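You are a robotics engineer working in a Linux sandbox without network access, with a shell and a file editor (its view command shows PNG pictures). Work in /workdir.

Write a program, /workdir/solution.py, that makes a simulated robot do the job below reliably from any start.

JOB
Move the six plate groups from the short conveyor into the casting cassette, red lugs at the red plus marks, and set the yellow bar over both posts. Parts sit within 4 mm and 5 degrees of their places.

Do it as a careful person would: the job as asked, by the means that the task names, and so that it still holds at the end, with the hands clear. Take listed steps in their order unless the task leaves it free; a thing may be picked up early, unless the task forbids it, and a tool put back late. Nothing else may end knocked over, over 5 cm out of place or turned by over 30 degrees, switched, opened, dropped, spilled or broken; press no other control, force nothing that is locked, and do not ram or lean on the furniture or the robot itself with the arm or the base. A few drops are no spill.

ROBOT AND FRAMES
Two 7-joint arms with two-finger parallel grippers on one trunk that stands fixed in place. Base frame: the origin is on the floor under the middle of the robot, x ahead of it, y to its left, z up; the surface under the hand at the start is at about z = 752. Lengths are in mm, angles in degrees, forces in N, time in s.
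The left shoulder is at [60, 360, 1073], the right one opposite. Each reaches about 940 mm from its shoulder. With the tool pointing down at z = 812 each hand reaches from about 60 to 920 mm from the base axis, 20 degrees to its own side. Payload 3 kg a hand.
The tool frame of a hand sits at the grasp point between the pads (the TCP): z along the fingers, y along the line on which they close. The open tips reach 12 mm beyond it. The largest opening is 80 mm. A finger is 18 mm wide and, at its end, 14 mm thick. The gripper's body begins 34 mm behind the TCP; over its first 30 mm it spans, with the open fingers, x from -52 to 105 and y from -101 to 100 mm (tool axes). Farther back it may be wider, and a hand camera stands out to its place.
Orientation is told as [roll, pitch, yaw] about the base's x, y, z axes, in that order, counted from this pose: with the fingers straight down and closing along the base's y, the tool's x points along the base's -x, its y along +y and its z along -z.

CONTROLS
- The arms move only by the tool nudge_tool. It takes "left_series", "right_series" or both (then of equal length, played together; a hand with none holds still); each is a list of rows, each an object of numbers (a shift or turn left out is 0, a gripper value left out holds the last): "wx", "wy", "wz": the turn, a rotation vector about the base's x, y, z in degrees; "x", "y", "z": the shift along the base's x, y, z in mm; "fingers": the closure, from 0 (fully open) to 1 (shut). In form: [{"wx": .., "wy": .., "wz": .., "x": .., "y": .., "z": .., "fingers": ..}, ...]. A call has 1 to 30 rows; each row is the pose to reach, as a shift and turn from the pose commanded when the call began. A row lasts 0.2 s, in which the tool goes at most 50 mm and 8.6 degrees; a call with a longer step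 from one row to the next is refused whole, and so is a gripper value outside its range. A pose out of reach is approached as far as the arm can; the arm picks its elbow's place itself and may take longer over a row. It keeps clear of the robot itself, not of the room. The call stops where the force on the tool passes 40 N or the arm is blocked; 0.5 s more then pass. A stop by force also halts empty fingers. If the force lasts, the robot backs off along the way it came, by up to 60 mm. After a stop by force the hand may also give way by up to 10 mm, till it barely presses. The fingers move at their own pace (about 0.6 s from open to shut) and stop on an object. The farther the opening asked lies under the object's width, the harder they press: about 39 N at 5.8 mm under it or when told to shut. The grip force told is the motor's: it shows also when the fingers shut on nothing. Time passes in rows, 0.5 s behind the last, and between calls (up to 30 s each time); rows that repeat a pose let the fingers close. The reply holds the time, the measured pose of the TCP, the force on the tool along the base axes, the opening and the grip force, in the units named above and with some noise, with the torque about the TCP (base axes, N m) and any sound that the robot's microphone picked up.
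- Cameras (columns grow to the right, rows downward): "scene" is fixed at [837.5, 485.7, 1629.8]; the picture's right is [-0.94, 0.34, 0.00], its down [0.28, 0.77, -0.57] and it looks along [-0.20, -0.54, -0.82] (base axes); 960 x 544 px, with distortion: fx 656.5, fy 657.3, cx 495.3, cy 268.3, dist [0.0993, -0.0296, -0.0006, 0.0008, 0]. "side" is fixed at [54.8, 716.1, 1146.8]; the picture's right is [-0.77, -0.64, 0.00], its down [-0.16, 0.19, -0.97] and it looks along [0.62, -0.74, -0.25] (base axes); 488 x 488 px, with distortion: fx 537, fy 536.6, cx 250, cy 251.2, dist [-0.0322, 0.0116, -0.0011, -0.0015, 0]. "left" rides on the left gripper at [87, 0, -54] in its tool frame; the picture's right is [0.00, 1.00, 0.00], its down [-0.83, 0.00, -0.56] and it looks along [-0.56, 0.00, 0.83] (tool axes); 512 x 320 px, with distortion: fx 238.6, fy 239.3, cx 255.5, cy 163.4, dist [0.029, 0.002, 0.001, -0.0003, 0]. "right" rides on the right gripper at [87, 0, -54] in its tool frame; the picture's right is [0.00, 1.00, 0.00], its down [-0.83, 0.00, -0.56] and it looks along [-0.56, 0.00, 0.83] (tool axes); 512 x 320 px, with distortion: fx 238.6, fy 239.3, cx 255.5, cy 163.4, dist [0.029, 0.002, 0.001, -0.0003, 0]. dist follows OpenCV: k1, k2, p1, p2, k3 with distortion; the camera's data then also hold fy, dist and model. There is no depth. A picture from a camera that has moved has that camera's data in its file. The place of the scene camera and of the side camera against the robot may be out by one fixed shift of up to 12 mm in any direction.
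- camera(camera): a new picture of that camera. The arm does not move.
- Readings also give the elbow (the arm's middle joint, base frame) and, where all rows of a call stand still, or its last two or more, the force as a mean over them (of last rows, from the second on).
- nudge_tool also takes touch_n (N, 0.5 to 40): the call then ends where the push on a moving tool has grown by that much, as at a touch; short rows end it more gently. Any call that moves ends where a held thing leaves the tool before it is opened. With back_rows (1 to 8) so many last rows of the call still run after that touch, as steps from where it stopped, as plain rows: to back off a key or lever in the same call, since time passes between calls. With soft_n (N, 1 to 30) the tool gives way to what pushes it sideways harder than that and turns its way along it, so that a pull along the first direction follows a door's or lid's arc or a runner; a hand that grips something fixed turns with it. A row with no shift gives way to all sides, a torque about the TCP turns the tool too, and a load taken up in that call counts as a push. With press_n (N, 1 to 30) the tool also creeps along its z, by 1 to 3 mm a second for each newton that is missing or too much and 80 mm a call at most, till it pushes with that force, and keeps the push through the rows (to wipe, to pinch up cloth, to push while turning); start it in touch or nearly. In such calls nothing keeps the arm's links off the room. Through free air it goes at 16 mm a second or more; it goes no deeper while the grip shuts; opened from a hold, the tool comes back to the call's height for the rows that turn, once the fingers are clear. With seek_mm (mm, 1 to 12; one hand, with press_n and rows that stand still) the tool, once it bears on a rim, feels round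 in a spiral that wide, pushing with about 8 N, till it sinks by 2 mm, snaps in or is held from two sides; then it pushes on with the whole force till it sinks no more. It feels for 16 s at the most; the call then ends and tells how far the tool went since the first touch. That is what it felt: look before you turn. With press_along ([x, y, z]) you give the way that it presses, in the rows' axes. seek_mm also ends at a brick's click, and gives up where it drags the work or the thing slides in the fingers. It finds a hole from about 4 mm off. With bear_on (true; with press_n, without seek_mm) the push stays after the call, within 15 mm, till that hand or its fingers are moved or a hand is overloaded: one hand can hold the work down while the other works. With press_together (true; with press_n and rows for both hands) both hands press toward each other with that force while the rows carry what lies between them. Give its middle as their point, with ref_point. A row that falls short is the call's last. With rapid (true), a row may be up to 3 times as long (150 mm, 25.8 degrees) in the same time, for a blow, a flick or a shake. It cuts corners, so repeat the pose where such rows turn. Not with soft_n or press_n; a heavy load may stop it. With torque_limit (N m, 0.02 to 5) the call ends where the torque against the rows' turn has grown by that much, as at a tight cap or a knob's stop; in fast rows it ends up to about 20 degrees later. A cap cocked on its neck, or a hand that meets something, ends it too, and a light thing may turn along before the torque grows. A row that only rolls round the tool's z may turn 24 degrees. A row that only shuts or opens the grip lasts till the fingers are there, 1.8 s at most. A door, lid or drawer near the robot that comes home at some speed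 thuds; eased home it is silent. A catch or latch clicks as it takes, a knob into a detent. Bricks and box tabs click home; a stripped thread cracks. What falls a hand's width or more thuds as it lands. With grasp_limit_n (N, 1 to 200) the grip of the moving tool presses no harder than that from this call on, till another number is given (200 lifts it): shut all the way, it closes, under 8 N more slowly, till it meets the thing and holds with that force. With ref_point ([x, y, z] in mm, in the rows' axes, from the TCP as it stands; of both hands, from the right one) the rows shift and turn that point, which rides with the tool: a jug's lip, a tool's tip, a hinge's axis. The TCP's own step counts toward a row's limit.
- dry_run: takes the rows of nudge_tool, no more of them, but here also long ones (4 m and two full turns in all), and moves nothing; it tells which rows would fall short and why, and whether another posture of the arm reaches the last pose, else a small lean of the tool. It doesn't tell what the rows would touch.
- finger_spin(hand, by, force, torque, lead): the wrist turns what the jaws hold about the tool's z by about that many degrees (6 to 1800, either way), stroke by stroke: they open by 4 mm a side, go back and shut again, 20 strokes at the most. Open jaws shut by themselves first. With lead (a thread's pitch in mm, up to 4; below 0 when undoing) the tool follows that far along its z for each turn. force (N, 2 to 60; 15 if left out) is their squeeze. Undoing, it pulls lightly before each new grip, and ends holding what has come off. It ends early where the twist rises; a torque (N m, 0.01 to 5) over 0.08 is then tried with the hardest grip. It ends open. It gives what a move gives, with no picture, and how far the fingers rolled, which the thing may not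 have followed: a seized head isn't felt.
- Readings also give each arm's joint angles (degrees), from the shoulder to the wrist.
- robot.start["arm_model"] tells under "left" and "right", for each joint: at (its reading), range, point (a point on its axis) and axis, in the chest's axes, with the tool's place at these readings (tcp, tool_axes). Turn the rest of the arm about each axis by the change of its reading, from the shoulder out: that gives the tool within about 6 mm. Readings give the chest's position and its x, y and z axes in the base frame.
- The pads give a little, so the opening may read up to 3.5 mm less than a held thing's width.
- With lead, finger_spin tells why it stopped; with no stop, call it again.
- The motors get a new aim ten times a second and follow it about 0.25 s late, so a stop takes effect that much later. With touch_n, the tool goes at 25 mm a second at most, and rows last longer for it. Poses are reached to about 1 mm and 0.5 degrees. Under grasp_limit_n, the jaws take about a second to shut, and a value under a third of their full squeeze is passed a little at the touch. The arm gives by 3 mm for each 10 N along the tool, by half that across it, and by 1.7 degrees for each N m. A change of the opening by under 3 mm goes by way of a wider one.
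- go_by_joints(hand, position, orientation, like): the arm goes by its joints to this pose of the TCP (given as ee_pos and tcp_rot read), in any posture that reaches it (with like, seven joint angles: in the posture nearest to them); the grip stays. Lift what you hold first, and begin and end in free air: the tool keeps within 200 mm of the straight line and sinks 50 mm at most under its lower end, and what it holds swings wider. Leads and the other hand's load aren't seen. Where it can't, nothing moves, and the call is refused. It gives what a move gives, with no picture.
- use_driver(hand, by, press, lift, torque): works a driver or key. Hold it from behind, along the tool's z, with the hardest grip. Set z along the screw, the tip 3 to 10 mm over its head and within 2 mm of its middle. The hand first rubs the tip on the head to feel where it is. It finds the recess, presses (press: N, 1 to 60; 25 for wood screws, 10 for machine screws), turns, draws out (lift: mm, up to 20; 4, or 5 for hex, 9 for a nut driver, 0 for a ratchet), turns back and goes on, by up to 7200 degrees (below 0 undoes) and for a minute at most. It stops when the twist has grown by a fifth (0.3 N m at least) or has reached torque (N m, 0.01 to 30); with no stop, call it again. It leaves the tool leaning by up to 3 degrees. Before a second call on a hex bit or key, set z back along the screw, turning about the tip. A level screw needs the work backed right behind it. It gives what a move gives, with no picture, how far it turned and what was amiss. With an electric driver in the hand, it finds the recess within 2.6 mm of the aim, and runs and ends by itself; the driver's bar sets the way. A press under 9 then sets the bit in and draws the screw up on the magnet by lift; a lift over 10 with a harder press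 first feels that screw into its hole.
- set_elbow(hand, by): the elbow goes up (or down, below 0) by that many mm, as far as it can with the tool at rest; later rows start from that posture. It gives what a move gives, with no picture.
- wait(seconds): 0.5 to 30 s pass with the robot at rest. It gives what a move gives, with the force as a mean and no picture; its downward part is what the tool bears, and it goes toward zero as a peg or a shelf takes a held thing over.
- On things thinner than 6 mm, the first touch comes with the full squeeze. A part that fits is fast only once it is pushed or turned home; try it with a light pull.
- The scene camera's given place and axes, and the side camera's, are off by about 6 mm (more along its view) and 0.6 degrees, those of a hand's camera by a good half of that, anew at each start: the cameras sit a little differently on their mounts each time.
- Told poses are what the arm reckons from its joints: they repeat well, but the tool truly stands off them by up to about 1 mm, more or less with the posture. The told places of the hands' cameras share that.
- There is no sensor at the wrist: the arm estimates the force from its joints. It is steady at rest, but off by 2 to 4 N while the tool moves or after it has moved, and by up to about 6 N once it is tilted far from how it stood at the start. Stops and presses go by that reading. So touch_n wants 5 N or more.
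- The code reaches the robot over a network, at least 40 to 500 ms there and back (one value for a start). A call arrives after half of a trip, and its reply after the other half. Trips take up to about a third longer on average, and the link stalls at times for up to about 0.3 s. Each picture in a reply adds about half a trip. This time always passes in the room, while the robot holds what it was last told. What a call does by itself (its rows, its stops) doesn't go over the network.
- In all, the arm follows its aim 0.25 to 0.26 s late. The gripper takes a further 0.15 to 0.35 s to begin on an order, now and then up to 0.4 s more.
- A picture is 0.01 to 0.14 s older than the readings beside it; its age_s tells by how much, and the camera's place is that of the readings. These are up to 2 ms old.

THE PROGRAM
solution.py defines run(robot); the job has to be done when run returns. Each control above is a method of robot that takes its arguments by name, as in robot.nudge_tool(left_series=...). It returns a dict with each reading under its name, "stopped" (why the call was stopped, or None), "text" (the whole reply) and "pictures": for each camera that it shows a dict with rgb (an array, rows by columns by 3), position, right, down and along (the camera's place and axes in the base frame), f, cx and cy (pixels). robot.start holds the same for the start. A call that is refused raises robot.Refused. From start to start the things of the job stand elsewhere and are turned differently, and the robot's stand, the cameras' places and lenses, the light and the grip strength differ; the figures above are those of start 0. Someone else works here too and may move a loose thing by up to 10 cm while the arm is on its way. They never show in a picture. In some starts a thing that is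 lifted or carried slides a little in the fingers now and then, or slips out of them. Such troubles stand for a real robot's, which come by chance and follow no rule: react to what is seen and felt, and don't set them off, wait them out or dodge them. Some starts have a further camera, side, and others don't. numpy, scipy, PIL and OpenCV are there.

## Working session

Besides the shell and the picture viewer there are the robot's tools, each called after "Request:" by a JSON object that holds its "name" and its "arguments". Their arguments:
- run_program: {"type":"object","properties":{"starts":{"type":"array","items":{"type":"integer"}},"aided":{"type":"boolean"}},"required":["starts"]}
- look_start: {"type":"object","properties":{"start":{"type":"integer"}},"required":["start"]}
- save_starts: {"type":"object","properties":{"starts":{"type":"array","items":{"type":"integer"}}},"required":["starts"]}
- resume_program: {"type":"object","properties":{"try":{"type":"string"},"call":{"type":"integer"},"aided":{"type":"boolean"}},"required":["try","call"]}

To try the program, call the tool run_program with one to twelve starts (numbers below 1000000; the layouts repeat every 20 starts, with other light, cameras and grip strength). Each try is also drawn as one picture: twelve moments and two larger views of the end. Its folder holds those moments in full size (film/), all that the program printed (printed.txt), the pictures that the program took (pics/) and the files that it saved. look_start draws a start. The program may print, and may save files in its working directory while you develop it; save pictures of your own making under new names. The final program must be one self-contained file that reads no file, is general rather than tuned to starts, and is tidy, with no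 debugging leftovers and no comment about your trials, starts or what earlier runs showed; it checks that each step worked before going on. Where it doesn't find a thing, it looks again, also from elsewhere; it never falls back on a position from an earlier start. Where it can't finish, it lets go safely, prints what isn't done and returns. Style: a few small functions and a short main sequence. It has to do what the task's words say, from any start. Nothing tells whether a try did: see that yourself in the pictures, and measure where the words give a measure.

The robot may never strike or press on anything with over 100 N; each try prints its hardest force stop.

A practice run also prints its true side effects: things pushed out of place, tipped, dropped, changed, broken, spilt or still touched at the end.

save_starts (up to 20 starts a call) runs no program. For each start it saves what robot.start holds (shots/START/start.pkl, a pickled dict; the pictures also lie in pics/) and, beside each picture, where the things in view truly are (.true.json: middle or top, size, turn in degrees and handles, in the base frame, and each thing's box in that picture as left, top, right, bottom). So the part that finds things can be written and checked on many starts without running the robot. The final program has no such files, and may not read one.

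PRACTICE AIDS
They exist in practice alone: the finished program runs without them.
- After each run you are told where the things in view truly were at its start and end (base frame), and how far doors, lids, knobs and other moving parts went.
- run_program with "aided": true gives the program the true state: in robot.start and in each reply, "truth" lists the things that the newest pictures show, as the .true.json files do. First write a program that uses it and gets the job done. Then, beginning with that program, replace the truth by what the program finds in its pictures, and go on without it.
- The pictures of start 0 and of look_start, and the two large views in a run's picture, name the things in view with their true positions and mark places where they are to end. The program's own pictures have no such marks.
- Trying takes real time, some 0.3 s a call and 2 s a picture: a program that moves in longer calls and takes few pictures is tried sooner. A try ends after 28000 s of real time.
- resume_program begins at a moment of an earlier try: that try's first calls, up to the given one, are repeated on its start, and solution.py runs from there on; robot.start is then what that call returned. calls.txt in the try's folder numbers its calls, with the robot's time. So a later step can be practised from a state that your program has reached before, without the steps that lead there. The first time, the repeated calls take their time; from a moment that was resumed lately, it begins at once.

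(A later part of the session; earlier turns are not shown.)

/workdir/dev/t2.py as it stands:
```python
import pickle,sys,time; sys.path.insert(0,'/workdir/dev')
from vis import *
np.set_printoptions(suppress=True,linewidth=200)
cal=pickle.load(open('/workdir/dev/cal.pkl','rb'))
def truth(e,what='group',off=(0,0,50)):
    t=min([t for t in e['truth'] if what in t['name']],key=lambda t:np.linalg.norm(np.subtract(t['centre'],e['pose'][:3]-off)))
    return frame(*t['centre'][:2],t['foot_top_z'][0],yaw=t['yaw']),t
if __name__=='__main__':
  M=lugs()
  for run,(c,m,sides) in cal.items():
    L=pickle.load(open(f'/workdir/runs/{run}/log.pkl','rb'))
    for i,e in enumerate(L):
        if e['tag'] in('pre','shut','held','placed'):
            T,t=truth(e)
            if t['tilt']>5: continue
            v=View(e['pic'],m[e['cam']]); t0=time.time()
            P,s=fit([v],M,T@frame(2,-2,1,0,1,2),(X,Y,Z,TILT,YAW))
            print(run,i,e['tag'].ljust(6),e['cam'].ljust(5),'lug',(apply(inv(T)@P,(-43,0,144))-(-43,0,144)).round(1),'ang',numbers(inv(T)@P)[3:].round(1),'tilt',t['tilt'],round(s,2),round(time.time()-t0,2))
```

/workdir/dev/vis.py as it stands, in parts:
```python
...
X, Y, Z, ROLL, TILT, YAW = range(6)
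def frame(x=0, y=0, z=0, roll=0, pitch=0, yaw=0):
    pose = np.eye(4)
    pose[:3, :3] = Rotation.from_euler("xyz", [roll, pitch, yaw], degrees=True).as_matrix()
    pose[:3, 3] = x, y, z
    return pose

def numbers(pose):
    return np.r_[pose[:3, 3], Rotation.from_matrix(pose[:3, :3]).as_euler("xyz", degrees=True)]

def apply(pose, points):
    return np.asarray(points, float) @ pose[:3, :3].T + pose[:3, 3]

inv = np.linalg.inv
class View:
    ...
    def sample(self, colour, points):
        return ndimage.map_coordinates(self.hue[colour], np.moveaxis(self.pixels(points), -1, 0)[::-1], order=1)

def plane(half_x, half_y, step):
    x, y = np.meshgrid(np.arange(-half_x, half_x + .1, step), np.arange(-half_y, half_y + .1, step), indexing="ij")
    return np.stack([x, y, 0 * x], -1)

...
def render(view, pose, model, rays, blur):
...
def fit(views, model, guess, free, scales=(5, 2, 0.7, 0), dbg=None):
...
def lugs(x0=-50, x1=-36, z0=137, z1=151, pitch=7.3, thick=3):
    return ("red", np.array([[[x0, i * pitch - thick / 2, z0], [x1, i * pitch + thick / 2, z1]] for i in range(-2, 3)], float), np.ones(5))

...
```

```bash
cd /workdir/dev; cat >> vis.py <<'E'

LUGS = lugs(-50, -35.6, 136.3, 150.1, 7, 2.3)
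LUG_MIDDLE = np.array([-43, 0, 143.])

def find_groups(views, cassette, verbose=False):
    spots = apply(cassette, plane(280, 420, 4)[:, :, None] + np.arange(90, 210, 6)[:, None] * (0, 0, 1) + (50, 0, 0))
    red = np.min([ndimage.gaussian_filter(view.sample("red", spots).clip(0, 0.8), (1.2, 1.2, 0)) for view in views], 0)
    peaks = (red == ndimage.maximum_filter(red, (9, 9, 9))) & (red > 0.1)
    top = plane(36, 12, 3) + (52, 0, -12)
    turns = [frame(pitch=pitch, yaw=yaw) for pitch in range(-50, 51, 10) for yaw in range(-180, 180, 5)]
    tops = np.array([apply(turn, top) for turn in turns])
    groups = []
    for spot, r in zip(spots[peaks], red[peaks]):
        blue = np.min([view.sample("blue", tops + spot).clip(-0.1, 0.2).mean((1, 2)) for view in views], 0)
        blue -= 0.0003 * abs(np.array([numbers(t)[4] for t in turns]))
        guess = frame(*spot) @ turns[blue.argmax()] @ frame(*-LUG_MIDDLE)
        pose, match = fit(views, LUGS, guess, (X, Y, Z, YAW))
        groups.append((pose, match, r, blue.max(), guess))
    return groups
E
cat > t5.py <<'E'
from t2 import *
for run,(c,m,sides) in list(cal.items())[1:]:
    L=pickle.load(open(f'/workdir/runs/{run}/log.pkl','rb'))
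    for i,e in enumerate(L):
        if e['tag'] in('over','lostover','badover','end') and e['cam']=='left':
            if len(sys.argv)>1 and not any(a in run for a in sys.argv[1:]): continue
            views=[View(f['pic'],m[f['cam']]) for f in L[i:i+2]]; t0=time.time()
            G=find_groups(views,c); print(run,i,e['tag'],round(time.time()-t0,1))
            T=[t for f in L[i:i+2] for t in f['truth'] if 'group' in t['name']]
            for P,s,r,b,g in sorted(G,key=lambda g:-g[1]):
                ctr=apply(P,(0,0,75.5)); t=min(T,key=lambda t:np.linalg.norm(ctr-t['centre']))
                print('   match %.2f red %.2f blue %.3f'%(s,r,b),'lug',apply(inv(c)@P,LUG_MIDDLE).round(0),'guess',numbers(g)[4:].round(),'err',(ctr-t['centre']).round(1),round((numbers(P)[5]-t['yaw']+180)%360-180,1),t['tilt'])
E
python t5.py start4 start11 start12
```

```text
008_start4 2 over 14.4
   match 0.97 red 0.74 blue 0.059 lug [152. 249. 191.] guess [ 0. -5.] err [-0.4 -2.2  2.5] -2.1 0
   match 0.97 red 0.74 blue 0.065 lug [145.  50. 192.] guess [0. 5.] err [-1.2 -1.1  3.2] 0.6 0
   match 0.96 red 0.71 blue 0.088 lug [145. -50. 192.] guess [  0. -10.] err [-1.7 -1.7  3.4] -0.9 0
   match 0.93 red 0.52 blue 0.020 lug [ 146. -150.  192.] guess [0. 0.] err [-1.6 -0.6  3.9] 0.5 0
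   match 0.92 red 0.60 blue -0.019 lug [147. 149. 193.] guess [ -30. -180.] err [-113.6    0.2   35.3] 176.8 0
   match 0.89 red 0.67 blue 0.047 lug [ 148. -250.  192.] guess [-50.  45.] err [27.1 35.9 55.4] 0.4 0
   match 0.83 red 0.11 blue -0.035 lug [-157. -175.  108.] guess [ -10. -180.] err [-401.   -24.2  -71.7] 179.2 0
   match 0.81 red 0.52 blue -0.019 lug [243.   0.  34.] guess [20.  0.] err [  70.6   45.5 -164.9] -4.7 0
   match 0.80 red 0.15 blue 0.089 lug [334. 304. 112.] guess [-50.  -5.] err [218.5  58.8 -20.8] 20.6 0
   match 0.80 red 0.15 blue -0.073 lug [  23. -188.  196.] guess [-50. -30.] err [-90.8  42.2  59.8] 12.5 0
   match 0.80 red 0.14 blue -0.030 lug [-160. -106.  107.] guess [ -10. -180.] err [-403.9   40.9  -73. ] -176.2 0
   match 0.79 red 0.14 blue 0.106 lug [197. 215. 110.] guess [-20.   0.] err [ 65.2 -35.1 -59.7] 0.3 0
   match 0.79 red 0.64 blue -0.066 lug [ 16. -78. 216.] guess [-20.  -5.] err [-110.3  -31.2   46.4] -0.4 0
   match 0.78 red 0.66 blue -0.065 lug [ 65. -39.  50.] guess [-20.  -5.] err [ -61.4    8.8 -119.4] 0.6 0
   match 0.77 red 0.10 blue -0.061 lug [-123. -244.  119.] guess [ -10. -175.] err [-367.5    3.8  -61.2] -178.2 0
   match 0.77 red 0.67 blue -0.056 lug [ 17.  28. 220.] guess [-30. -25.] err [-104.9  -40.6   61. ] -5.5 0
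   match 0.77 red 0.16 blue -0.044 lug [-119.  -39.  206.] guess [ -10. -175.] err [-363.     7.5   25.7] -176.4 0
   match 0.77 red 0.15 blue 0.133 lug [294. 266. 166.] guess [-50. -40.] err [160.2 -34.4  35.1] -38.2 0
   match 0.76 red 0.14 blue -0.017 lug [186.  80. 118.] guess [-50. -70.] err [ 38.4 -37.6 -16.1] -37.1 0
   match 0.74 red 0.11 blue -0.030 lug [-149. -139.  157.] guess [ -10. -170.] err [-393.1    7.7  -23.2] -179.1 0
   match 0.74 red 0.14 blue -0.002 lug [184.  84. 130.] guess [  0. -40.] err [ 35.9  20.9 -58.3] -15.9 0
   match 0.73 red 0.63 blue -0.076 lug [  61. -197.   49.] guess [-10.  25.] err [ -76.   -42.4 -131.3] 1.2 0
   match 0.73 red 0.43 blue 0.014 lug [ 245. -286.   30.] guess [-20.  30.] err [ 115.4  -23.9 -141.4] 2.2 0
   match 0.71 red 0.15 blue -0.099 lug [ 47. 330.  85.] guess [   0. -125.] err [-158.5   38.3 -103.2] -104.5 0
   match 0.71 red 0.42 blue -0.025 lug [245. 142.  32.] guess [-20. 150.] err [  -5.5    2.  -139.8] -179.8 0
   match 0.71 red 0.11 blue -0.034 lug [-150. -135.  145.] guess [ -20. -180.] err [-403.4   15.   -24.5] 179.4 0
   match 0.70 red 0.39 blue -0.048 lug [ 251. -149.   22.] guess [-50. -50.] err [ 125.7  -44.4 -114.2] -8.2 0
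   match 0.68 red 0.15 blue -0.067 lug [107. 320.  95.] guess [  0. -65.] err [-84.4  27.3 -93.7] -84.9 0
   match 0.68 red 0.14 blue -0.087 lug [-99. 145. 103.] guess [0. 0.] err [-245.6   -5.8  -85.9] -0.1 0
   match 0.68 red 0.67 blue -0.085 lug [ 67. 119.  36.] guess [-20.  30.] err [ -61.6  -18.2 -135. ] 3.3 0
   match 0.67 red 0.51 blue -0.084 lug [-74. -26. 220.] guess [0. 5.] err [-220.8   25.5   31.1] 2.7 0
   match 0.67 red 0.24 blue -0.100 lug [241. 401.  48.] guess [   0. -180.] err [   3.9  148.1 -140.3] -176.0 0
   match 0.65 red 0.60 blue -0.089 lug [-66.  37.  53.] guess [ 0. -5.] err [-212.4  -15.4 -135.3] -3.0 0
   match 0.64 red 0.57 blue 0.008 lug [255. 289.  30.] guess [-30. -35.] err [ 123.2    7.2 -128.4] -17.9 0
   match 0.63 red 0.14 blue -0.004 lug [122. 274. 140.] guess [-30. -20.] err [ -6.4  -2.  -17.6] -22.3 0
   match 0.62 red 0.14 blue -0.056 lug [-123.  -64.   78.] guess [   0. -180.] err [-356.2  -14.9 -110.6] -179.3 0
   match 0.60 red 0.11 blue -0.067 lug [-121. -156.  140.] guess [ -10. -180.] err [-365.6   -8.9  -39.6] -176.8 0
   match 0.59 red 0.11 blue -0.027 lug [-125. -162.  205.] guess [ -10. -180.] err [-369.6  -13.4   24.9] -177.9 0
   match 0.59 red 0.11 blue -0.057 lug [-108. -163.  210.] guess [ -10. -180.] err [-352.4  -16.1   30. ] -176.1 0
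   match 0.59 red 0.11 blue -0.026 lug [-116. -132.  194.] guess [ -20. -180.] err [-369.1   17.6   23.9] -179.4 0
   match 0.59 red 0.14 blue -0.023 lug [-114. -121.  206.] guess [ -10. -180.] err [-358.6   27.7   26.2] -178.6 0
   match 0.55 red 0.12 blue 0.013 lug [ 97. 230. 190.] guess [30. 40.] err [-102.2  -10.9  -10. ] 54.5 0
   match 0.54 red 0.16 blue -0.048 lug [-126.   -7.   89.] guess [   0. -180.] err [-358.8   41.3  -99. ] -177.8 0
   match 0.52 red 0.16 blue -0.040 lug [209. 347.  98.] guess [ -10. -110.] err [ -8.9  48.1 -82.4] -116.5 0
   match 0.52 red 0.11 blue -0.074 lug [-104. -155.  111.] guess [ -20. -180.] err [-357.4   -4.3  -58.4] 178.9 0
   match 0.51 red 0.10 blue -0.014 lug [ 67. 199. 221.] guess [10. 20.] err [-106.7  -27.7   26.1] 40.2 0
   match 0.50 red 0.15 blue -0.017 lug [203. 339. 106.] guess [   0. -110.] err [-11.1  50.2 -82.1] -117.4 0
   match 0.50 red 0.61 blue -0.090 lug [ -66. -125.   16.] guess [ 0. 45.] err [-213.8   32.8 -172. ] 10.9 0
   match 0.48 red 0.14 blue -0.024 lug [ 63.  75. 116.] guess [-20. -15.] err [-63.4  16.9 -53.7] -1.8 0
   match 0.47 red 0.16 blue -0.068 lug [ -75. -136.  225.] guess [  0. -90.] err [-264.6  -29.    36.9] -90.0 0
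   match 0.47 red 0.56 blue -0.087 lug [-74. 201.  14.] guess [  0. -80.] err [-263.5    7.3 -174.3] -90.4 0
   match 0.46 red 0.12 blue -0.053 lug [-124. -106.  143.] guess [ -10. -180.] err [-367.7   42.8  -36.7] -178.2 0
   match 0.45 red 0.13 blue 0.025 lug [ 215. -152.   83.] guess [-10. -40.] err [ 74.1 -23.9 -97.6] -18.1 0
   match 0.43 red 0.12 blue -0.065 lug [-128. -107.  114.] guess [-10. 170.] err [-371.7   45.2  -66.1] 178.9 0
   match 0.28 red 0.49 blue -0.088 lug [-80.  81. 201.] guess [ 0. 75.] err [-255.   -29.1   12.7] 70.6 0
   match 0.25 red 0.11 blue -0.088 lug [-65. 146.  96.] guess [ 0. 75.] err [-246.9   37.6  -92.4] 79.9 0
008_start4 18 lostover 11.8
   match 0.97 red 0.74 blue 0.073 lug [146.  49. 192.] guess [0. 5.] err [-0.8 -0.8  3.1] 1.0 0
   match 0.97 red 0.74 blue 0.049 lug [151. 249. 191.] guess [ 0. -5.] err [-0.5 -1.9  3. ] -1.4 0
   match 0.96 red 0.70 blue 0.084 lug [146. -50. 192.] guess [  0. -10.] err [-1.2 -2.   3.1] -1.3 0
   match 0.95 red 0.61 blue 0.048 lug [ -22. -200.  172.] guess [-10.   0.] err [22.4  1.3 15.3] 2.2 9
   match 0.92 red 0.55 blue 0.017 lug [ 146. -150.  192.] guess [-10.   0.] err [10.2 -2.2 11.7] -1.3 0
   match 0.92 red 0.62 blue 0.011 lug [147. 149. 192.] guess [-40. 175.] err [-118.     1.6   47.3] -179.3 0
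   match 0.81 red 0.55 blue -0.066 lug [ 24. -76. 196.] guess [-40.   0.] err [-89.6 -20.7  50.7] 9.6 0
   match 0.80 red 0.65 blue -0.064 lug [ 66. -38.  46.] guess [-20.  -5.] err [ -60.1    8.3 -123.7] -0.8 0
   match 0.80 red 0.15 blue 0.065 lug [333. 303. 113.] guess [-50.   0.] err [216.2  67.5 -20. ] 30.1 0
   match 0.80 red 0.10 blue -0.100 lug [-11. 299. 131.] guess [  0. -40.] err [-172.3   22.7  -57.2] -38.0 0
   match 0.79 red 0.13 blue 0.048 lug [196. 214. 111.] guess [-20.   5.] err [ 64.1 -33.1 -58.4] 0.9 0
   match 0.78 red 0.14 blue -0.100 lug [ 51. 336.  79.] guess [   0. -115.] err [-145.8   43.  -109.5] -92.8 0
   match 0.77 red 0.68 blue -0.058 lug [ 17.  28. 219.] guess [-30. -25.] err [-104.3  -40.6   59.8] -5.7 0
   match 0.77 red 0.13 blue -0.005 lug [195. 215. 112.] guess [0. 0.] err [ 42.9 -33.4 -76.5] 3.0 0
   match 0.77 red 0.51 blue -0.011 lug [244.  -0.  34.] guess [20.  0.] err [  71.3   49.8 -164.8] 1.7 0
   match 0.75 red 0.36 blue -0.048 lug [ 245. -143.   33.] guess [20.  0.] err [  72.2    6.8 -166.2] 1.1 0
   match 0.75 red 0.47 blue -0.031 lug [242. 140.  36.] guess [  0. 140.] err [  10.    -5.8 -152.3] 172.5 0
   match 0.70 red 0.14 blue -0.026 lug [189.  85. 124.] guess [ -30. -145.] err [-66.2   8.6 -35.5] -171.7 0
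   match 0.70 red 0.13 blue -0.013 lug [100. 231. 189.] guess [-40. -25.] err [-25.5  38.   43.2] -44.3 0
   match 0.70 red 0.15 blue 0.159 lug [299. 263. 152.] guess [-50. -30.] err [173.9 -25.9  20.4] -26.3 0
   match 0.69 red 0.50 blue 0.008 lug [250. 287.  22.] guess [-10. -30.] err [ 107.6   25.9 -158.2] -6.8 0
   match 0.69 red 0.67 blue -0.087 lug [ 67. 118.  37.] guess [-20.  30.] err [ -61.6  -19.2 -133.8] 2.3 0
   match 0.68 red 0.14 blue -0.016 lug [-143. -152.  168.] guess [ -10. -180.] err [-206.5   48.1   10.9] 179.8 9
   match 0.65 red 0.60 blue -0.094 lug [-66.  37.  52.] guess [  0. -10.] err [-212.2  -15.3 -136.6] -3.1 0
   match 0.65 red 0.56 blue -0.094 lug [-66. 194.  54.] guess [  0. -15.] err [-211.7   43.4 -134.1] -0.4 0
   match 0.65 red 0.12 blue -0.001 lug [200. -22. 105.] guess [-20. -40.] err [ 64.5  -5.5 -65.4] -25.0 0
   match 0.64 red 0.15 blue -0.027 lug [-146.  -58.  105.] guess [ -10. -180.] err [-208.6  140.6  -52. ] -178.2 9
   match 0.64 red 0.24 blue -0.100 lug [238. 400.  52.] guess [   0. -180.] err [   0.5  146.  -136.3] -174.9 0
   match 0.64 red 0.18 blue -0.026 lug [-142.   -5.  105.] guess [   0. -170.] err [-193.8  195.5  -60.2] 179.2 9
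   match 0.63 red 0.49 blue -0.094 lug [-74.  79. 218.] guess [ 0. 10.] err [-220.1   29.9   29.7] 2.3 0
   match 0.63 red 0.12 blue -0.018 lug [-163. -268.   82.] guess [ -20. -180.] err [-236.1  -64.7  -65. ] 175.7 9
   match 0.63 red 0.14 blue -0.072 lug [103. 321. 105.] guess [-10. -60.] err [-80.2  19.1 -75. ] -82.0 0
   match 0.62 red 0.10 blue -0.098 lug [-16. 302. 109.] guess [   0. -100.] err [-218.6   10.3  -79.3] -100.0 0
   match 0.61 red 0.17 blue -0.023 lug [-136.  -21.  153.] guess [   0. -170.] err [-187.9  179.8  -12. ] 178.3 9
   match 0.61 red 0.17 blue -0.019 lug [-131.  -33.  194.] guess [   0. -180.] err [-182.9  165.1   28.3] -178.2 9
   match 0.60 red 0.15 blue -0.031 lug [-148. -151.  133.] guess [ -10. -180.] err [-211.4   49.   -24. ] 180.0 9
   match 0.60 red 0.13 blue -0.009 lug [  44. -170.  133.] guess [ 20. -80.] err [ 36.1  12.  -43.1] -82.3 9
   match 0.57 red 0.17 blue -0.026 lug [  69. -173.   53.] guess [ -20. -105.] err [ 42.8 -34.7 -93.3] -105.3 9
   match 0.57 red 0.19 blue -0.015 lug [-158. -108.   61.] guess [ -10. -180.] err [-221.2   88.2  -95.8] -175.1 9
   match 0.57 red 0.17 blue -0.021 lug [-135.  -25.  168.] guess [   0. -180.] err [-186.9  175.8    3. ] 178.0 9
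   match 0.54 red 0.10 blue -0.095 lug [-71. 127. 132.] guess [  0. -45.] err [-220.7  -39.2  -56.7] -21.5 0
   match 0.54 red 0.11 blue 0.004 lug [ 95. 228. 191.] guess [30. 40.] err [-102.6  -14.    -9.2] 51.3 0
   match 0.53 red 0.14 blue -0.094 lug [-69. 125. 124.] guess [ 0. 35.] err [-216.1  -15.2  -64.7] 13.9 0
   match 0.51 red 0.15 blue -0.021 lug [198. 330. 114.] guess [ -20. -110.] err [-22.3  22.  -56.1] -116.0 0
   match 0.50 red 0.15 blue -0.050 lug [ -81. -140.  215.] guess [-50. -75.] err [-69.8 -17.2 107. ] -74.6 9
   match 0.37 red 0.14 blue 0.041 lug [  19. -170.  227.] guess [ 50. -45.] err [-4.3 48.9 53. ] -37.1 9
   match 0.27 red 0.62 blue -0.074 lug [ -73. -121.   29.] guess [  0. -85.] err [ -77.1   35.5 -136.9] -83.1 9
   match 0.17 red 0.52 blue -0.090 lug [-74. -28. 188.] guess [-10. -90.] err [-79.8 118.1  30.7] -86.1 9
008_start11 2 over 4.8
   match 0.97 red 0.70 blue 0.141 lug [141.  52. 192.] guess [ 0. 10.] err [-1.8  1.4  3.3] 1.7 0
   match 0.97 red 0.73 blue 0.136 lug [145. -50. 192.] guess [ 0. -5.] err [-2.  -1.3  3.3] -1.9 0
   match 0.96 red 0.73 blue 0.126 lug [146. 250. 191.] guess [ 0. -5.] err [ 0.4 -2.5  2.3] -3.5 0
   match 0.95 red 0.68 blue 0.053 lug [148. 150. 192.] guess [  50. -160.] err [-22.4  20.5  -3.8] 173.1 0
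   match 0.94 red 0.65 blue 0.136 lug [ 146. -250.  190.] guess [0. 0.] err [-2.1  0.6  1. ] 0.9 0
   match 0.91 red 0.71 blue 0.068 lug [ 146. -149.  192.] guess [0. 0.] err [-2.4  0.8  3.3] 0.6 0
   match 0.82 red 0.65 blue -0.029 lug [ 18. -80. 217.] guess [-30.   0.] err [-102.   -27.6   58.6] 2.7 0
   match 0.82 red 0.65 blue -0.032 lug [ 66. -39.  45.] guess [-20. -10.] err [ -60.6    7.5 -124.6] -0.1 0
   match 0.81 red 0.67 blue -0.021 lug [ 17.  28. 218.] guess [-30. -20.] err [-99.4 -37.3  59.1] -4.0 0
   match 0.80 red 0.14 blue -0.066 lug [-120.    6.   89.] guess [ -10. -180.] err [-360.5  -44.7  -91.2] 179.3 0
   match 0.77 red 0.40 blue 0.027 lug [ 244. -285.   29.] guess [-20.  30.] err [ 113.6  -24.4 -142.4] -0.1 0
   match 0.76 red 0.57 blue -0.005 lug [235. 140.  43.] guess [10.  0.] err [  76.4  -11.4 -151.5] -1.5 0
   match 0.73 red 0.54 blue -0.018 lug [ 245. -144.   28.] guess [-50. -50.] err [ 119.4  -37.9 -108.5] -6.3 0
   match 0.71 red 0.44 blue 0.025 lug [244. 283.  31.] guess [20.  5.] err [  72.4   32.1 -167.9] 3.4 0
   match 0.70 red 0.49 blue 0.004 lug [240.   1.  32.] guess [20.  0.] err [  67.    49.6 -166.9] -0.5 0
   match 0.68 red 0.40 blue -0.039 lug [-67.  35.  40.] guess [ 10. -30.] err [-220.3  -10.7 -154. ] -1.3 0
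   match 0.63 red 0.45 blue -0.031 lug [-74. -27. 212.] guess [ 30. -15.] err [-260.    29.9   11.5] -4.8 0
   match 0.61 red 0.47 blue -0.048 lug [-72.  82. 207.] guess [  0. -40.] err [-215.4   22.4   18.1] -12.6 0
   match 0.60 red 0.51 blue -0.063 lug [-64. 200.  31.] guess [  0. -30.] err [-210.4   45.7 -158. ] -6.8 0
   match 0.59 red 0.54 blue -0.040 lug [ -66. -120.   28.] guess [10. 35.] err [-223.7   25.8 -166.3] 2.9 0
   match 0.41 red 0.66 blue -0.048 lug [ 66. 121.  28.] guess [  0. -95.] err [-137.1   29.4 -160.6] -114.8 0
   match 0.29 red 0.63 blue -0.046 lug [  63. -199.   36.] guess [  0. 100.] err [-141.5   -7.7 -152.6] 108.2 0
008_start11 24 lostover 3.6
   match 0.98 red 0.68 blue 0.157 lug [-43.  40. 147.] guess [10.  5.] err [-13.3  -0.5  -2.2] 0.3 0
   match 0.96 red 0.70 blue 0.147 lug [ 43. -39. 145.] guess [ -10. -175.] err [-12.    0.7  11.3] -0.4 0
   match 0.94 red 0.57 blue 0.103 lug [ -43. -119.  146.] guess [ 0. -5.] err [-1.2  1.4  3.5] -0.3 0
   match 0.93 red 0.61 blue 0.088 lug [-44. 200. 146.] guess [10.  5.] err [-12.6  -0.9  -3. ] -0.7 0
   match 0.92 red 0.60 blue 0.093 lug [ 42. 120. 146.] guess [  0. 175.] err [-0.1  0.   3.6] 0.5 0
   match 0.91 red 0.50 blue 0.096 lug [  41. -201.  145.] guess [   0. -175.] err [-1.8  1.8  2.6] -0.2 0
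   match 0.74 red 0.50 blue 0.013 lug [-63. 193.  65.] guess [-30.  20.] err [  7.8   4.5 -47.7] -0.9 0
   match 0.72 red 0.41 blue 0.049 lug [-78.  82. 212.] guess [-30. -20.] err [-8.6 32.2 98.8] 1.9 0
   match 0.68 red 0.16 blue -0.028 lug [-146.  -28.   79.] guess [  0. 175.] err [-189.9   13.7  -63.8] -0.9 0
   match 0.65 red 0.21 blue 0.050 lug [ 72. 111.  47.] guess [-30. 145.] err [ 11.6  27.5 -65.4] -27.5 0
   match 0.64 red 0.54 blue 0.092 lug [ 60. -60.  97.] guess [-40. 145.] err [-11.7   8.4  -4.1] -6.2 0
   match 0.63 red 0.48 blue 0.074 lug [ 69. -13.  62.] guess [ 50. 155.] err [ 85.1   3.5 -87.2] 3.4 0
   match 0.63 red 0.47 blue 0.057 lug [-71.  38.  42.] guess [-40.   5.] err [  4.7   1.  -57.2] -3.5 0
   match 0.62 red 0.43 blue 0.079 lug [-75. -22. 207.] guess [ 30. -20.] err [-70.5  24.7  52.5] 171.4 0
   match 0.58 red 0.51 blue 0.026 lug [ -71. -116.   47.] guess [-40.  -5.] err [  4.6   2.4 -52.6] 3.0 0
   match 0.44 red 0.20 blue 0.114 lug [ 17.  36. 241.] guess [ 50. 175.] err [40.5 -6.1 89.9] 174.9 0
008_start11 27 badover 3.8
   match 0.99 red 0.67 blue 0.153 lug [-43.  40. 146.] guess [0. 5.] err [-0.7  1.   3.9] 1.0 0
   match 0.97 red 0.69 blue 0.149 lug [ 44. -39. 145.] guess [   0. -175.] err [-0.6  1.8  2.8] -0.5 0
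   match 0.93 red 0.58 blue 0.096 lug [ 42. 120. 146.] guess [   0. -175.] err [-0.4  0.4  3.2] 0.2 0
   match 0.93 red 0.59 blue 0.106 lug [ -43. -119.  145.] guess [0. 0.] err [-1.   1.2  2.8] -0.1 0
   match 0.90 red 0.60 blue 0.095 lug [  41. -200.  144.] guess [   0. -175.] err [-2.   1.9  1.8] 0.5 0
   match 0.89 red 0.52 blue 0.074 lug [-81. 198. 134.] guess [-20.   5.] err [-6.8  2.3 -9.7] -1.5 29
   match 0.73 red 0.42 blue 0.045 lug [-77.  80. 196.] guess [-30. -25.] err [-9.  28.6 82. ] 2.7 0
   match 0.68 red 0.15 blue -0.028 lug [-147.   14.   73.] guess [   0. -175.] err [-191.3  -23.5  -69.3] 178.2 0
   match 0.68 red 0.15 blue -0.028 lug [-145.  -15.   92.] guess [  0. 175.] err [-188.7   25.5  -51. ] 1.0 0
   match 0.64 red 0.43 blue 0.060 lug [-75. -24. 216.] guess [ 30. -10.] err [-72.9  17.3  61. ] 171.2 0
   match 0.64 red 0.49 blue 0.072 lug [ 68. -15.  66.] guess [ 50. 160.] err [ 85.8   2.8 -83.8] 9.0 0
   match 0.63 red 0.19 blue 0.049 lug [ 70. 109.  49.] guess [-40. 150.] err [  2.8  24.9 -50.3] -24.8 0
   match 0.61 red 0.48 blue 0.060 lug [-71.  41.  43.] guess [-40.   5.] err [  4.3   3.  -56.5] -4.2 0
   match 0.61 red 0.55 blue 0.089 lug [ 58. -59. 101.] guess [-40. 145.] err [-13.2   9.1  -0. ] -5.1 0
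   match 0.60 red 0.51 blue 0.026 lug [ -71. -118.   47.] guess [-40.   0.] err [  4.3   3.  -51.7] -0.4 0
   match 0.48 red 0.25 blue 0.033 lug [-71. 195.   3.] guess [-50.  40.] err [   1.1   49.1 -102.4] 39.7 29
   match 0.45 red 0.20 blue 0.123 lug [ 20.  37. 228.] guess [ 50. 175.] err [43.2 -4.  76.9] 174.4 0
008_start12 2 over 4.3
   match 0.97 red 0.62 blue 0.130 lug [145. 249. 192.] guess [-10.  -5.] err [11.1 -4.5 11.9] -2.9 0
   match 0.97 red 0.72 blue 0.144 lug [ 191. -219.  190.] guess [-10. -95.] err [ -2.6 -11.4  10.5] -2.4 0
   match 0.97 red 0.67 blue 0.159 lug [145. -50. 192.] guess [0. 0.] err [-1.5 -1.7  3.7] -1.7 0
   match 0.92 red 0.44 blue 0.065 lug [ 146. -150.  192.] guess [-10.   0.] err [10.3  0.6 12.4] 1.0 0
   match 0.90 red 0.47 blue 0.089 lug [146. 150. 191.] guess [-10.  -5.] err [11.5 -2.2 11.3] -0.8 0
   match 0.87 red 0.71 blue 0.181 lug [188. 100. 194.] guess [ -40. -125.] err [-23.4 -30.4  43.5] 4.7 0
   match 0.79 red 0.56 blue -0.005 lug [ 16. -80. 214.] guess [  0. 150.] err [-216.3  -24.8   25.5] 173.5 0
   match 0.76 red 0.34 blue -0.005 lug [ 241. -140.   37.] guess [20.  0.] err [  68.9   11.1 -162.1] 2.7 0
   match 0.74 red 0.63 blue 0.001 lug [ 61. 118.  47.] guess [   0. -180.] err [-170.6  -31.1 -141. ] 179.1 0
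   match 0.73 red 0.62 blue 0.002 lug [ 64. -40.  43.] guess [  0. 175.] err [-168.7   10.5 -145.6] 179.4 0
   match 0.72 red 0.50 blue 0.001 lug [-73. -27. 220.] guess [  0. -15.] err [-219.3   18.6   31.2] -6.4 0
   match 0.72 red 0.57 blue -0.003 lug [-62.  37.  52.] guess [-30.   5.] err [-182.8  -18.5 -105.9] 85.1 0
   match 0.70 red 0.60 blue 0.007 lug [ 20.  24. 217.] guess [ -30. -145.] err [-234.8   49.8   56.8] -172.8 0
   match 0.69 red 0.12 blue -0.031 lug [-112.   85.  191.] guess [  0. -35.] err [-260.8   24.8    2.2] 82.5 0
   match 0.66 red 0.40 blue 0.042 lug [244. 283.  31.] guess [20.  5.] err [  72.9   30.2 -167.7] -1.1 0
   match 0.65 red 0.53 blue -0.001 lug [-66. 194.  57.] guess [  0. -20.] err [-211.8   44.  -131.1] -1.4 0
   match 0.64 red 0.46 blue 0.004 lug [-73.  78. 217.] guess [ 0. 15.] err [-221.8   24.    28.7] 92.0 0
   match 0.52 red 0.12 blue -0.092 lug [234. 403.  45.] guess [   0. -105.] err [  36.5  110.1 -143.7] -102.6 0
   match 0.31 red 0.60 blue -0.005 lug [  63. -200.   36.] guess [  0. 100.] err [-141.5   -9.5 -152. ] 109.5 0
   match 0.30 red 0.60 blue -0.010 lug [ -71. -123.   12.] guess [ 0. 75.] err [-240.5  -34.  -176.1] 62.5 0
008_start12 29 end 4.6
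   match 0.98 red 0.67 blue 0.033 lug [-43.  39. 146.] guess [0. 0.] err [ 0.5 -0.4  3.2] 0.4 0
   match 0.97 red 0.68 blue 0.043 lug [ 43. -40. 145.] guess [   0. -180.] err [ 0.6 -0.2  2.4] 0.3 0
   match 0.96 red 0.48 blue -0.026 lug [  43. -201.  145.] guess [  0. 175.] err [-0.7  0.1  2.6] 0.4 0
   match 0.96 red 0.45 blue -0.024 lug [  44. -201.  145.] guess [ 10. 175.] err [12.2 -1.3 -3.9] 0.7 0
   match 0.67 red 0.14 blue 0.011 lug [  4.  49. 100.] guess [-50. -15.] err [83.7 -0.4 13.4] 6.5 0
   match 0.60 red 0.12 blue -0.014 lug [  5. 261. 120.] guess [-10. -60.] err [ 41.2  19.3 -13.9] -48.1 0
   match 0.60 red 0.43 blue 0.077 lug [-76. -24. 208.] guess [ 40. -20.] err [-81.7  33.   55.3] -177.5 0
   match 0.59 red 0.14 blue 0.015 lug [  3.  56. 107.] guess [ -30. -150.] err [-63.7  -1.9  -6.7] -178.4 0
   match 0.56 red 0.17 blue 0.004 lug [ 22.  35. 212.] guess [  20. -100.] err [ 19.6 -22.1  59.4] -100.6 0
   match 0.52 red 0.13 blue 0.056 lug [ -0. -11.  95.] guess [ -50. -140.] err [-70.3  -5.1   5.8] 2.5 0
   match 0.51 red 0.51 blue 0.013 lug [ 60. -67.  85.] guess [-50. 130.] err [ 0.6 24.6 -1.7] -22.8 0
   match 0.51 red 0.47 blue 0.027 lug [ 64. -13.  73.] guess [ 0. 95.] err [ 63.   -9.4 -69.7] 92.8 0
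   match 0.47 red 0.21 blue 0.025 lug [ 67. 107.  55.] guess [  0. -95.] err [ 69.7  24.3 -87.3] -88.5 0
   match 0.45 red 0.12 blue -0.049 lug [ 11. 291. 100.] guess [   0. -110.] err [ -7.   53.6 -42. ] -117.6 0
   match 0.39 red 0.40 blue 0.038 lug [-71.  78. 192.] guess [40. 70.] err [-66.4  25.6  38.4] 56.7 0
   match 0.31 red 0.46 blue -0.006 lug [ 40. 124. 138.] guess [-10. -95.] err [28.3 31.8  4. ] -105.7 0
   match 0.30 red 0.62 blue 0.027 lug [-49. 208. 129.] guess [  0. -95.] err [-49.5 -34.6 -13.2] -92.7 0
   match 0.29 red 0.56 blue 0.024 lug [ -50. -124.  141.] guess [  0. 100.] err [-52.2  39.4  -1.7] 93.3 0
   match 0.29 red 0.49 blue 0.039 lug [ -75. -130.   31.] guess [-10.  80.] err [ -66.3  -35.7 -103.4] -98.2 0
   match 0.27 red 0.46 blue 0.037 lug [-52.  38. 129.] guess [-20. -75.] err [-44.1  15.5   4.9] 91.6 0
   match 0.25 red 0.49 blue 0.048 lug [-74. 193.  59.] guess [-30. -80.] err [-61.    3.1 -53. ] 97.0 0
```

```bash
cd /workdir/dev; cat >> vis.py <<'E'

def barmodel(L=290, W=14, hl=62, hw=9, l0=50, l1=64, lw=7, hole=5.5, hx=270, top=52, low=40):
    boxes = [[(-L, -W, 0), (L, W, 12)]]
    for s in (-1, 1):
        boxes += [[(s * hx - hole, -hole, 11.9), (s * hx + hole, hole, 12)], [(min(s * l0, s * l1), -lw, 12), (max(s * l0, s * l1), lw, low)]]
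    boxes += [[(-hl, -hw, low), (hl, hw, top)]]
    return "yellow", np.array(boxes, float), np.array([1., 0, 0, 0, 0, 0])
E
cat > t6.py <<'E'
from t2 import *
items=[]
for run,(c,m,sides) in list(cal.items())[1:]:
    L=pickle.load(open(f'/workdir/runs/{run}/log.pkl','rb'))
    for i,e in enumerate(L):
        if e['tag'] in('shiftlook','shiftpre','shiftshut','barlook','barpre','barshut','barheld'):
            T,t=truth(e,'hold-down')
            if abs((t['yaw']-e['pose'][5]+180)%360-180)>120: T=T@frame(yaw=180)
            items.append((View(e['pic'],m[e['cam']]),T,e['tag'],run,frame(*e['pose'])))
if __name__=='__main__':
  d=np.array([290,14,62,9,50,64,7,5.5,270.]); n=len(d)
  def res(d,v,P,data):
    _,rays,blur,seen,trust=data; seen=seen*trust
    f=render(v,P,barmodel(*d),rays,blur); B=(np.vstack([f,np.ones(len(rays))])*trust).T
    return seen-B@np.linalg.lstsq(B,seen,rcond=1e-3)[0]
  for it in range(4):
    H=np.eye(n);g=np.zeros(n)
    for v,T,tag,_,_ in items[::2]:
        dbg=[]; P,s=fit([v],barmodel(*d),T,(X,Y,Z,YAW),dbg=dbg); p=numbers(inv(T)@P); data=dbg[0][0][0]
        q=np.r_[d,p[[0,1,2,5]]]
        F=lambda q: res(q[:n],v,T@frame(*q[n:n+3],yaw=q[n+3]),data)
        e=F(q); J=np.array([(F(q+0.05*u)-e)/0.05 for u in np.eye(n+4)]); W=J/(1+(e/.5)**2)
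        A=W@J.T; b=W@e; w=np.array([3,3,3,3.]); A[n:,n:]+=np.diag(w); b[n:]+=w*q[n:]
        K=A[:n,n:]@inv(A[n:,n:]); H+=A[:n,:n]-K@A[n:,:n]; g+=b[:n]-K@b[n:]
    d=d-np.linalg.solve(H,g); print(d.round(2))
  R={}
  for v,T,tag,run,Hd in items:
    free=(X,Y,Z,YAW,TILT)
    P,s=fit([v],barmodel(*d),T@frame(3,2,-2,0,0.5,1),free); R.setdefault(tag,[]).append(np.r_[numbers(inv(T)@P),s])
  for k,r in R.items(): print(k.ljust(10),len(r),np.mean(r,0).round(2),np.std(r,0).round(2))
E
python t6.py
```

```text
[291.49  14.28  61.82   9.2   50.01  63.27   7.19   4.3  270.88]
[291.63  14.36  61.68   9.28  49.92  62.67   7.27   3.56 270.49]
[291.69  14.4   61.71   9.31  49.88  62.32   7.29   3.15 270.19]
[291.75  14.42  61.82   9.34  49.76  62.03   7.29   2.89 269.96]
shiftlook  6 [-0.13  0.25  0.32 -0.01  0.09  0.01  0.94] [0.41 0.51 0.68 0.   0.13 0.36 0.03]
shiftpre   6 [ 1.08 -0.09 -1.91 -0.01 -0.61 -0.09  0.95] [0.33 0.47 0.44 0.   0.12 0.36 0.01]
shiftshut  6 [ 1.37  2.38  3.8  -0.06 -3.4   1.72  0.94] [0.52 1.   1.69 0.02 1.03 0.59 0.  ]
barlook    3 [-0.13  0.44 -0.03 -0.01  0.03 -0.05  0.94] [0.92 0.75 0.19 0.   0.13 0.23 0.01]
barpre     3 [ 0.65 -0.33 -1.58 -0.01 -0.42 -0.13  0.92] [0.48 0.33 0.4  0.   0.05 0.24 0.03]
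barshut    3 [ 1.95  2.52  2.9  -0.08 -2.92  2.05  0.94] [0.12 1.35 1.6  0.03 0.97 1.25 0.01]
barheld    3 [ 2.6   1.5   1.92 -0.02 -2.47  0.83  0.95] [0.16 0.62 0.66 0.01 0.17 0.8  0.  ]
```

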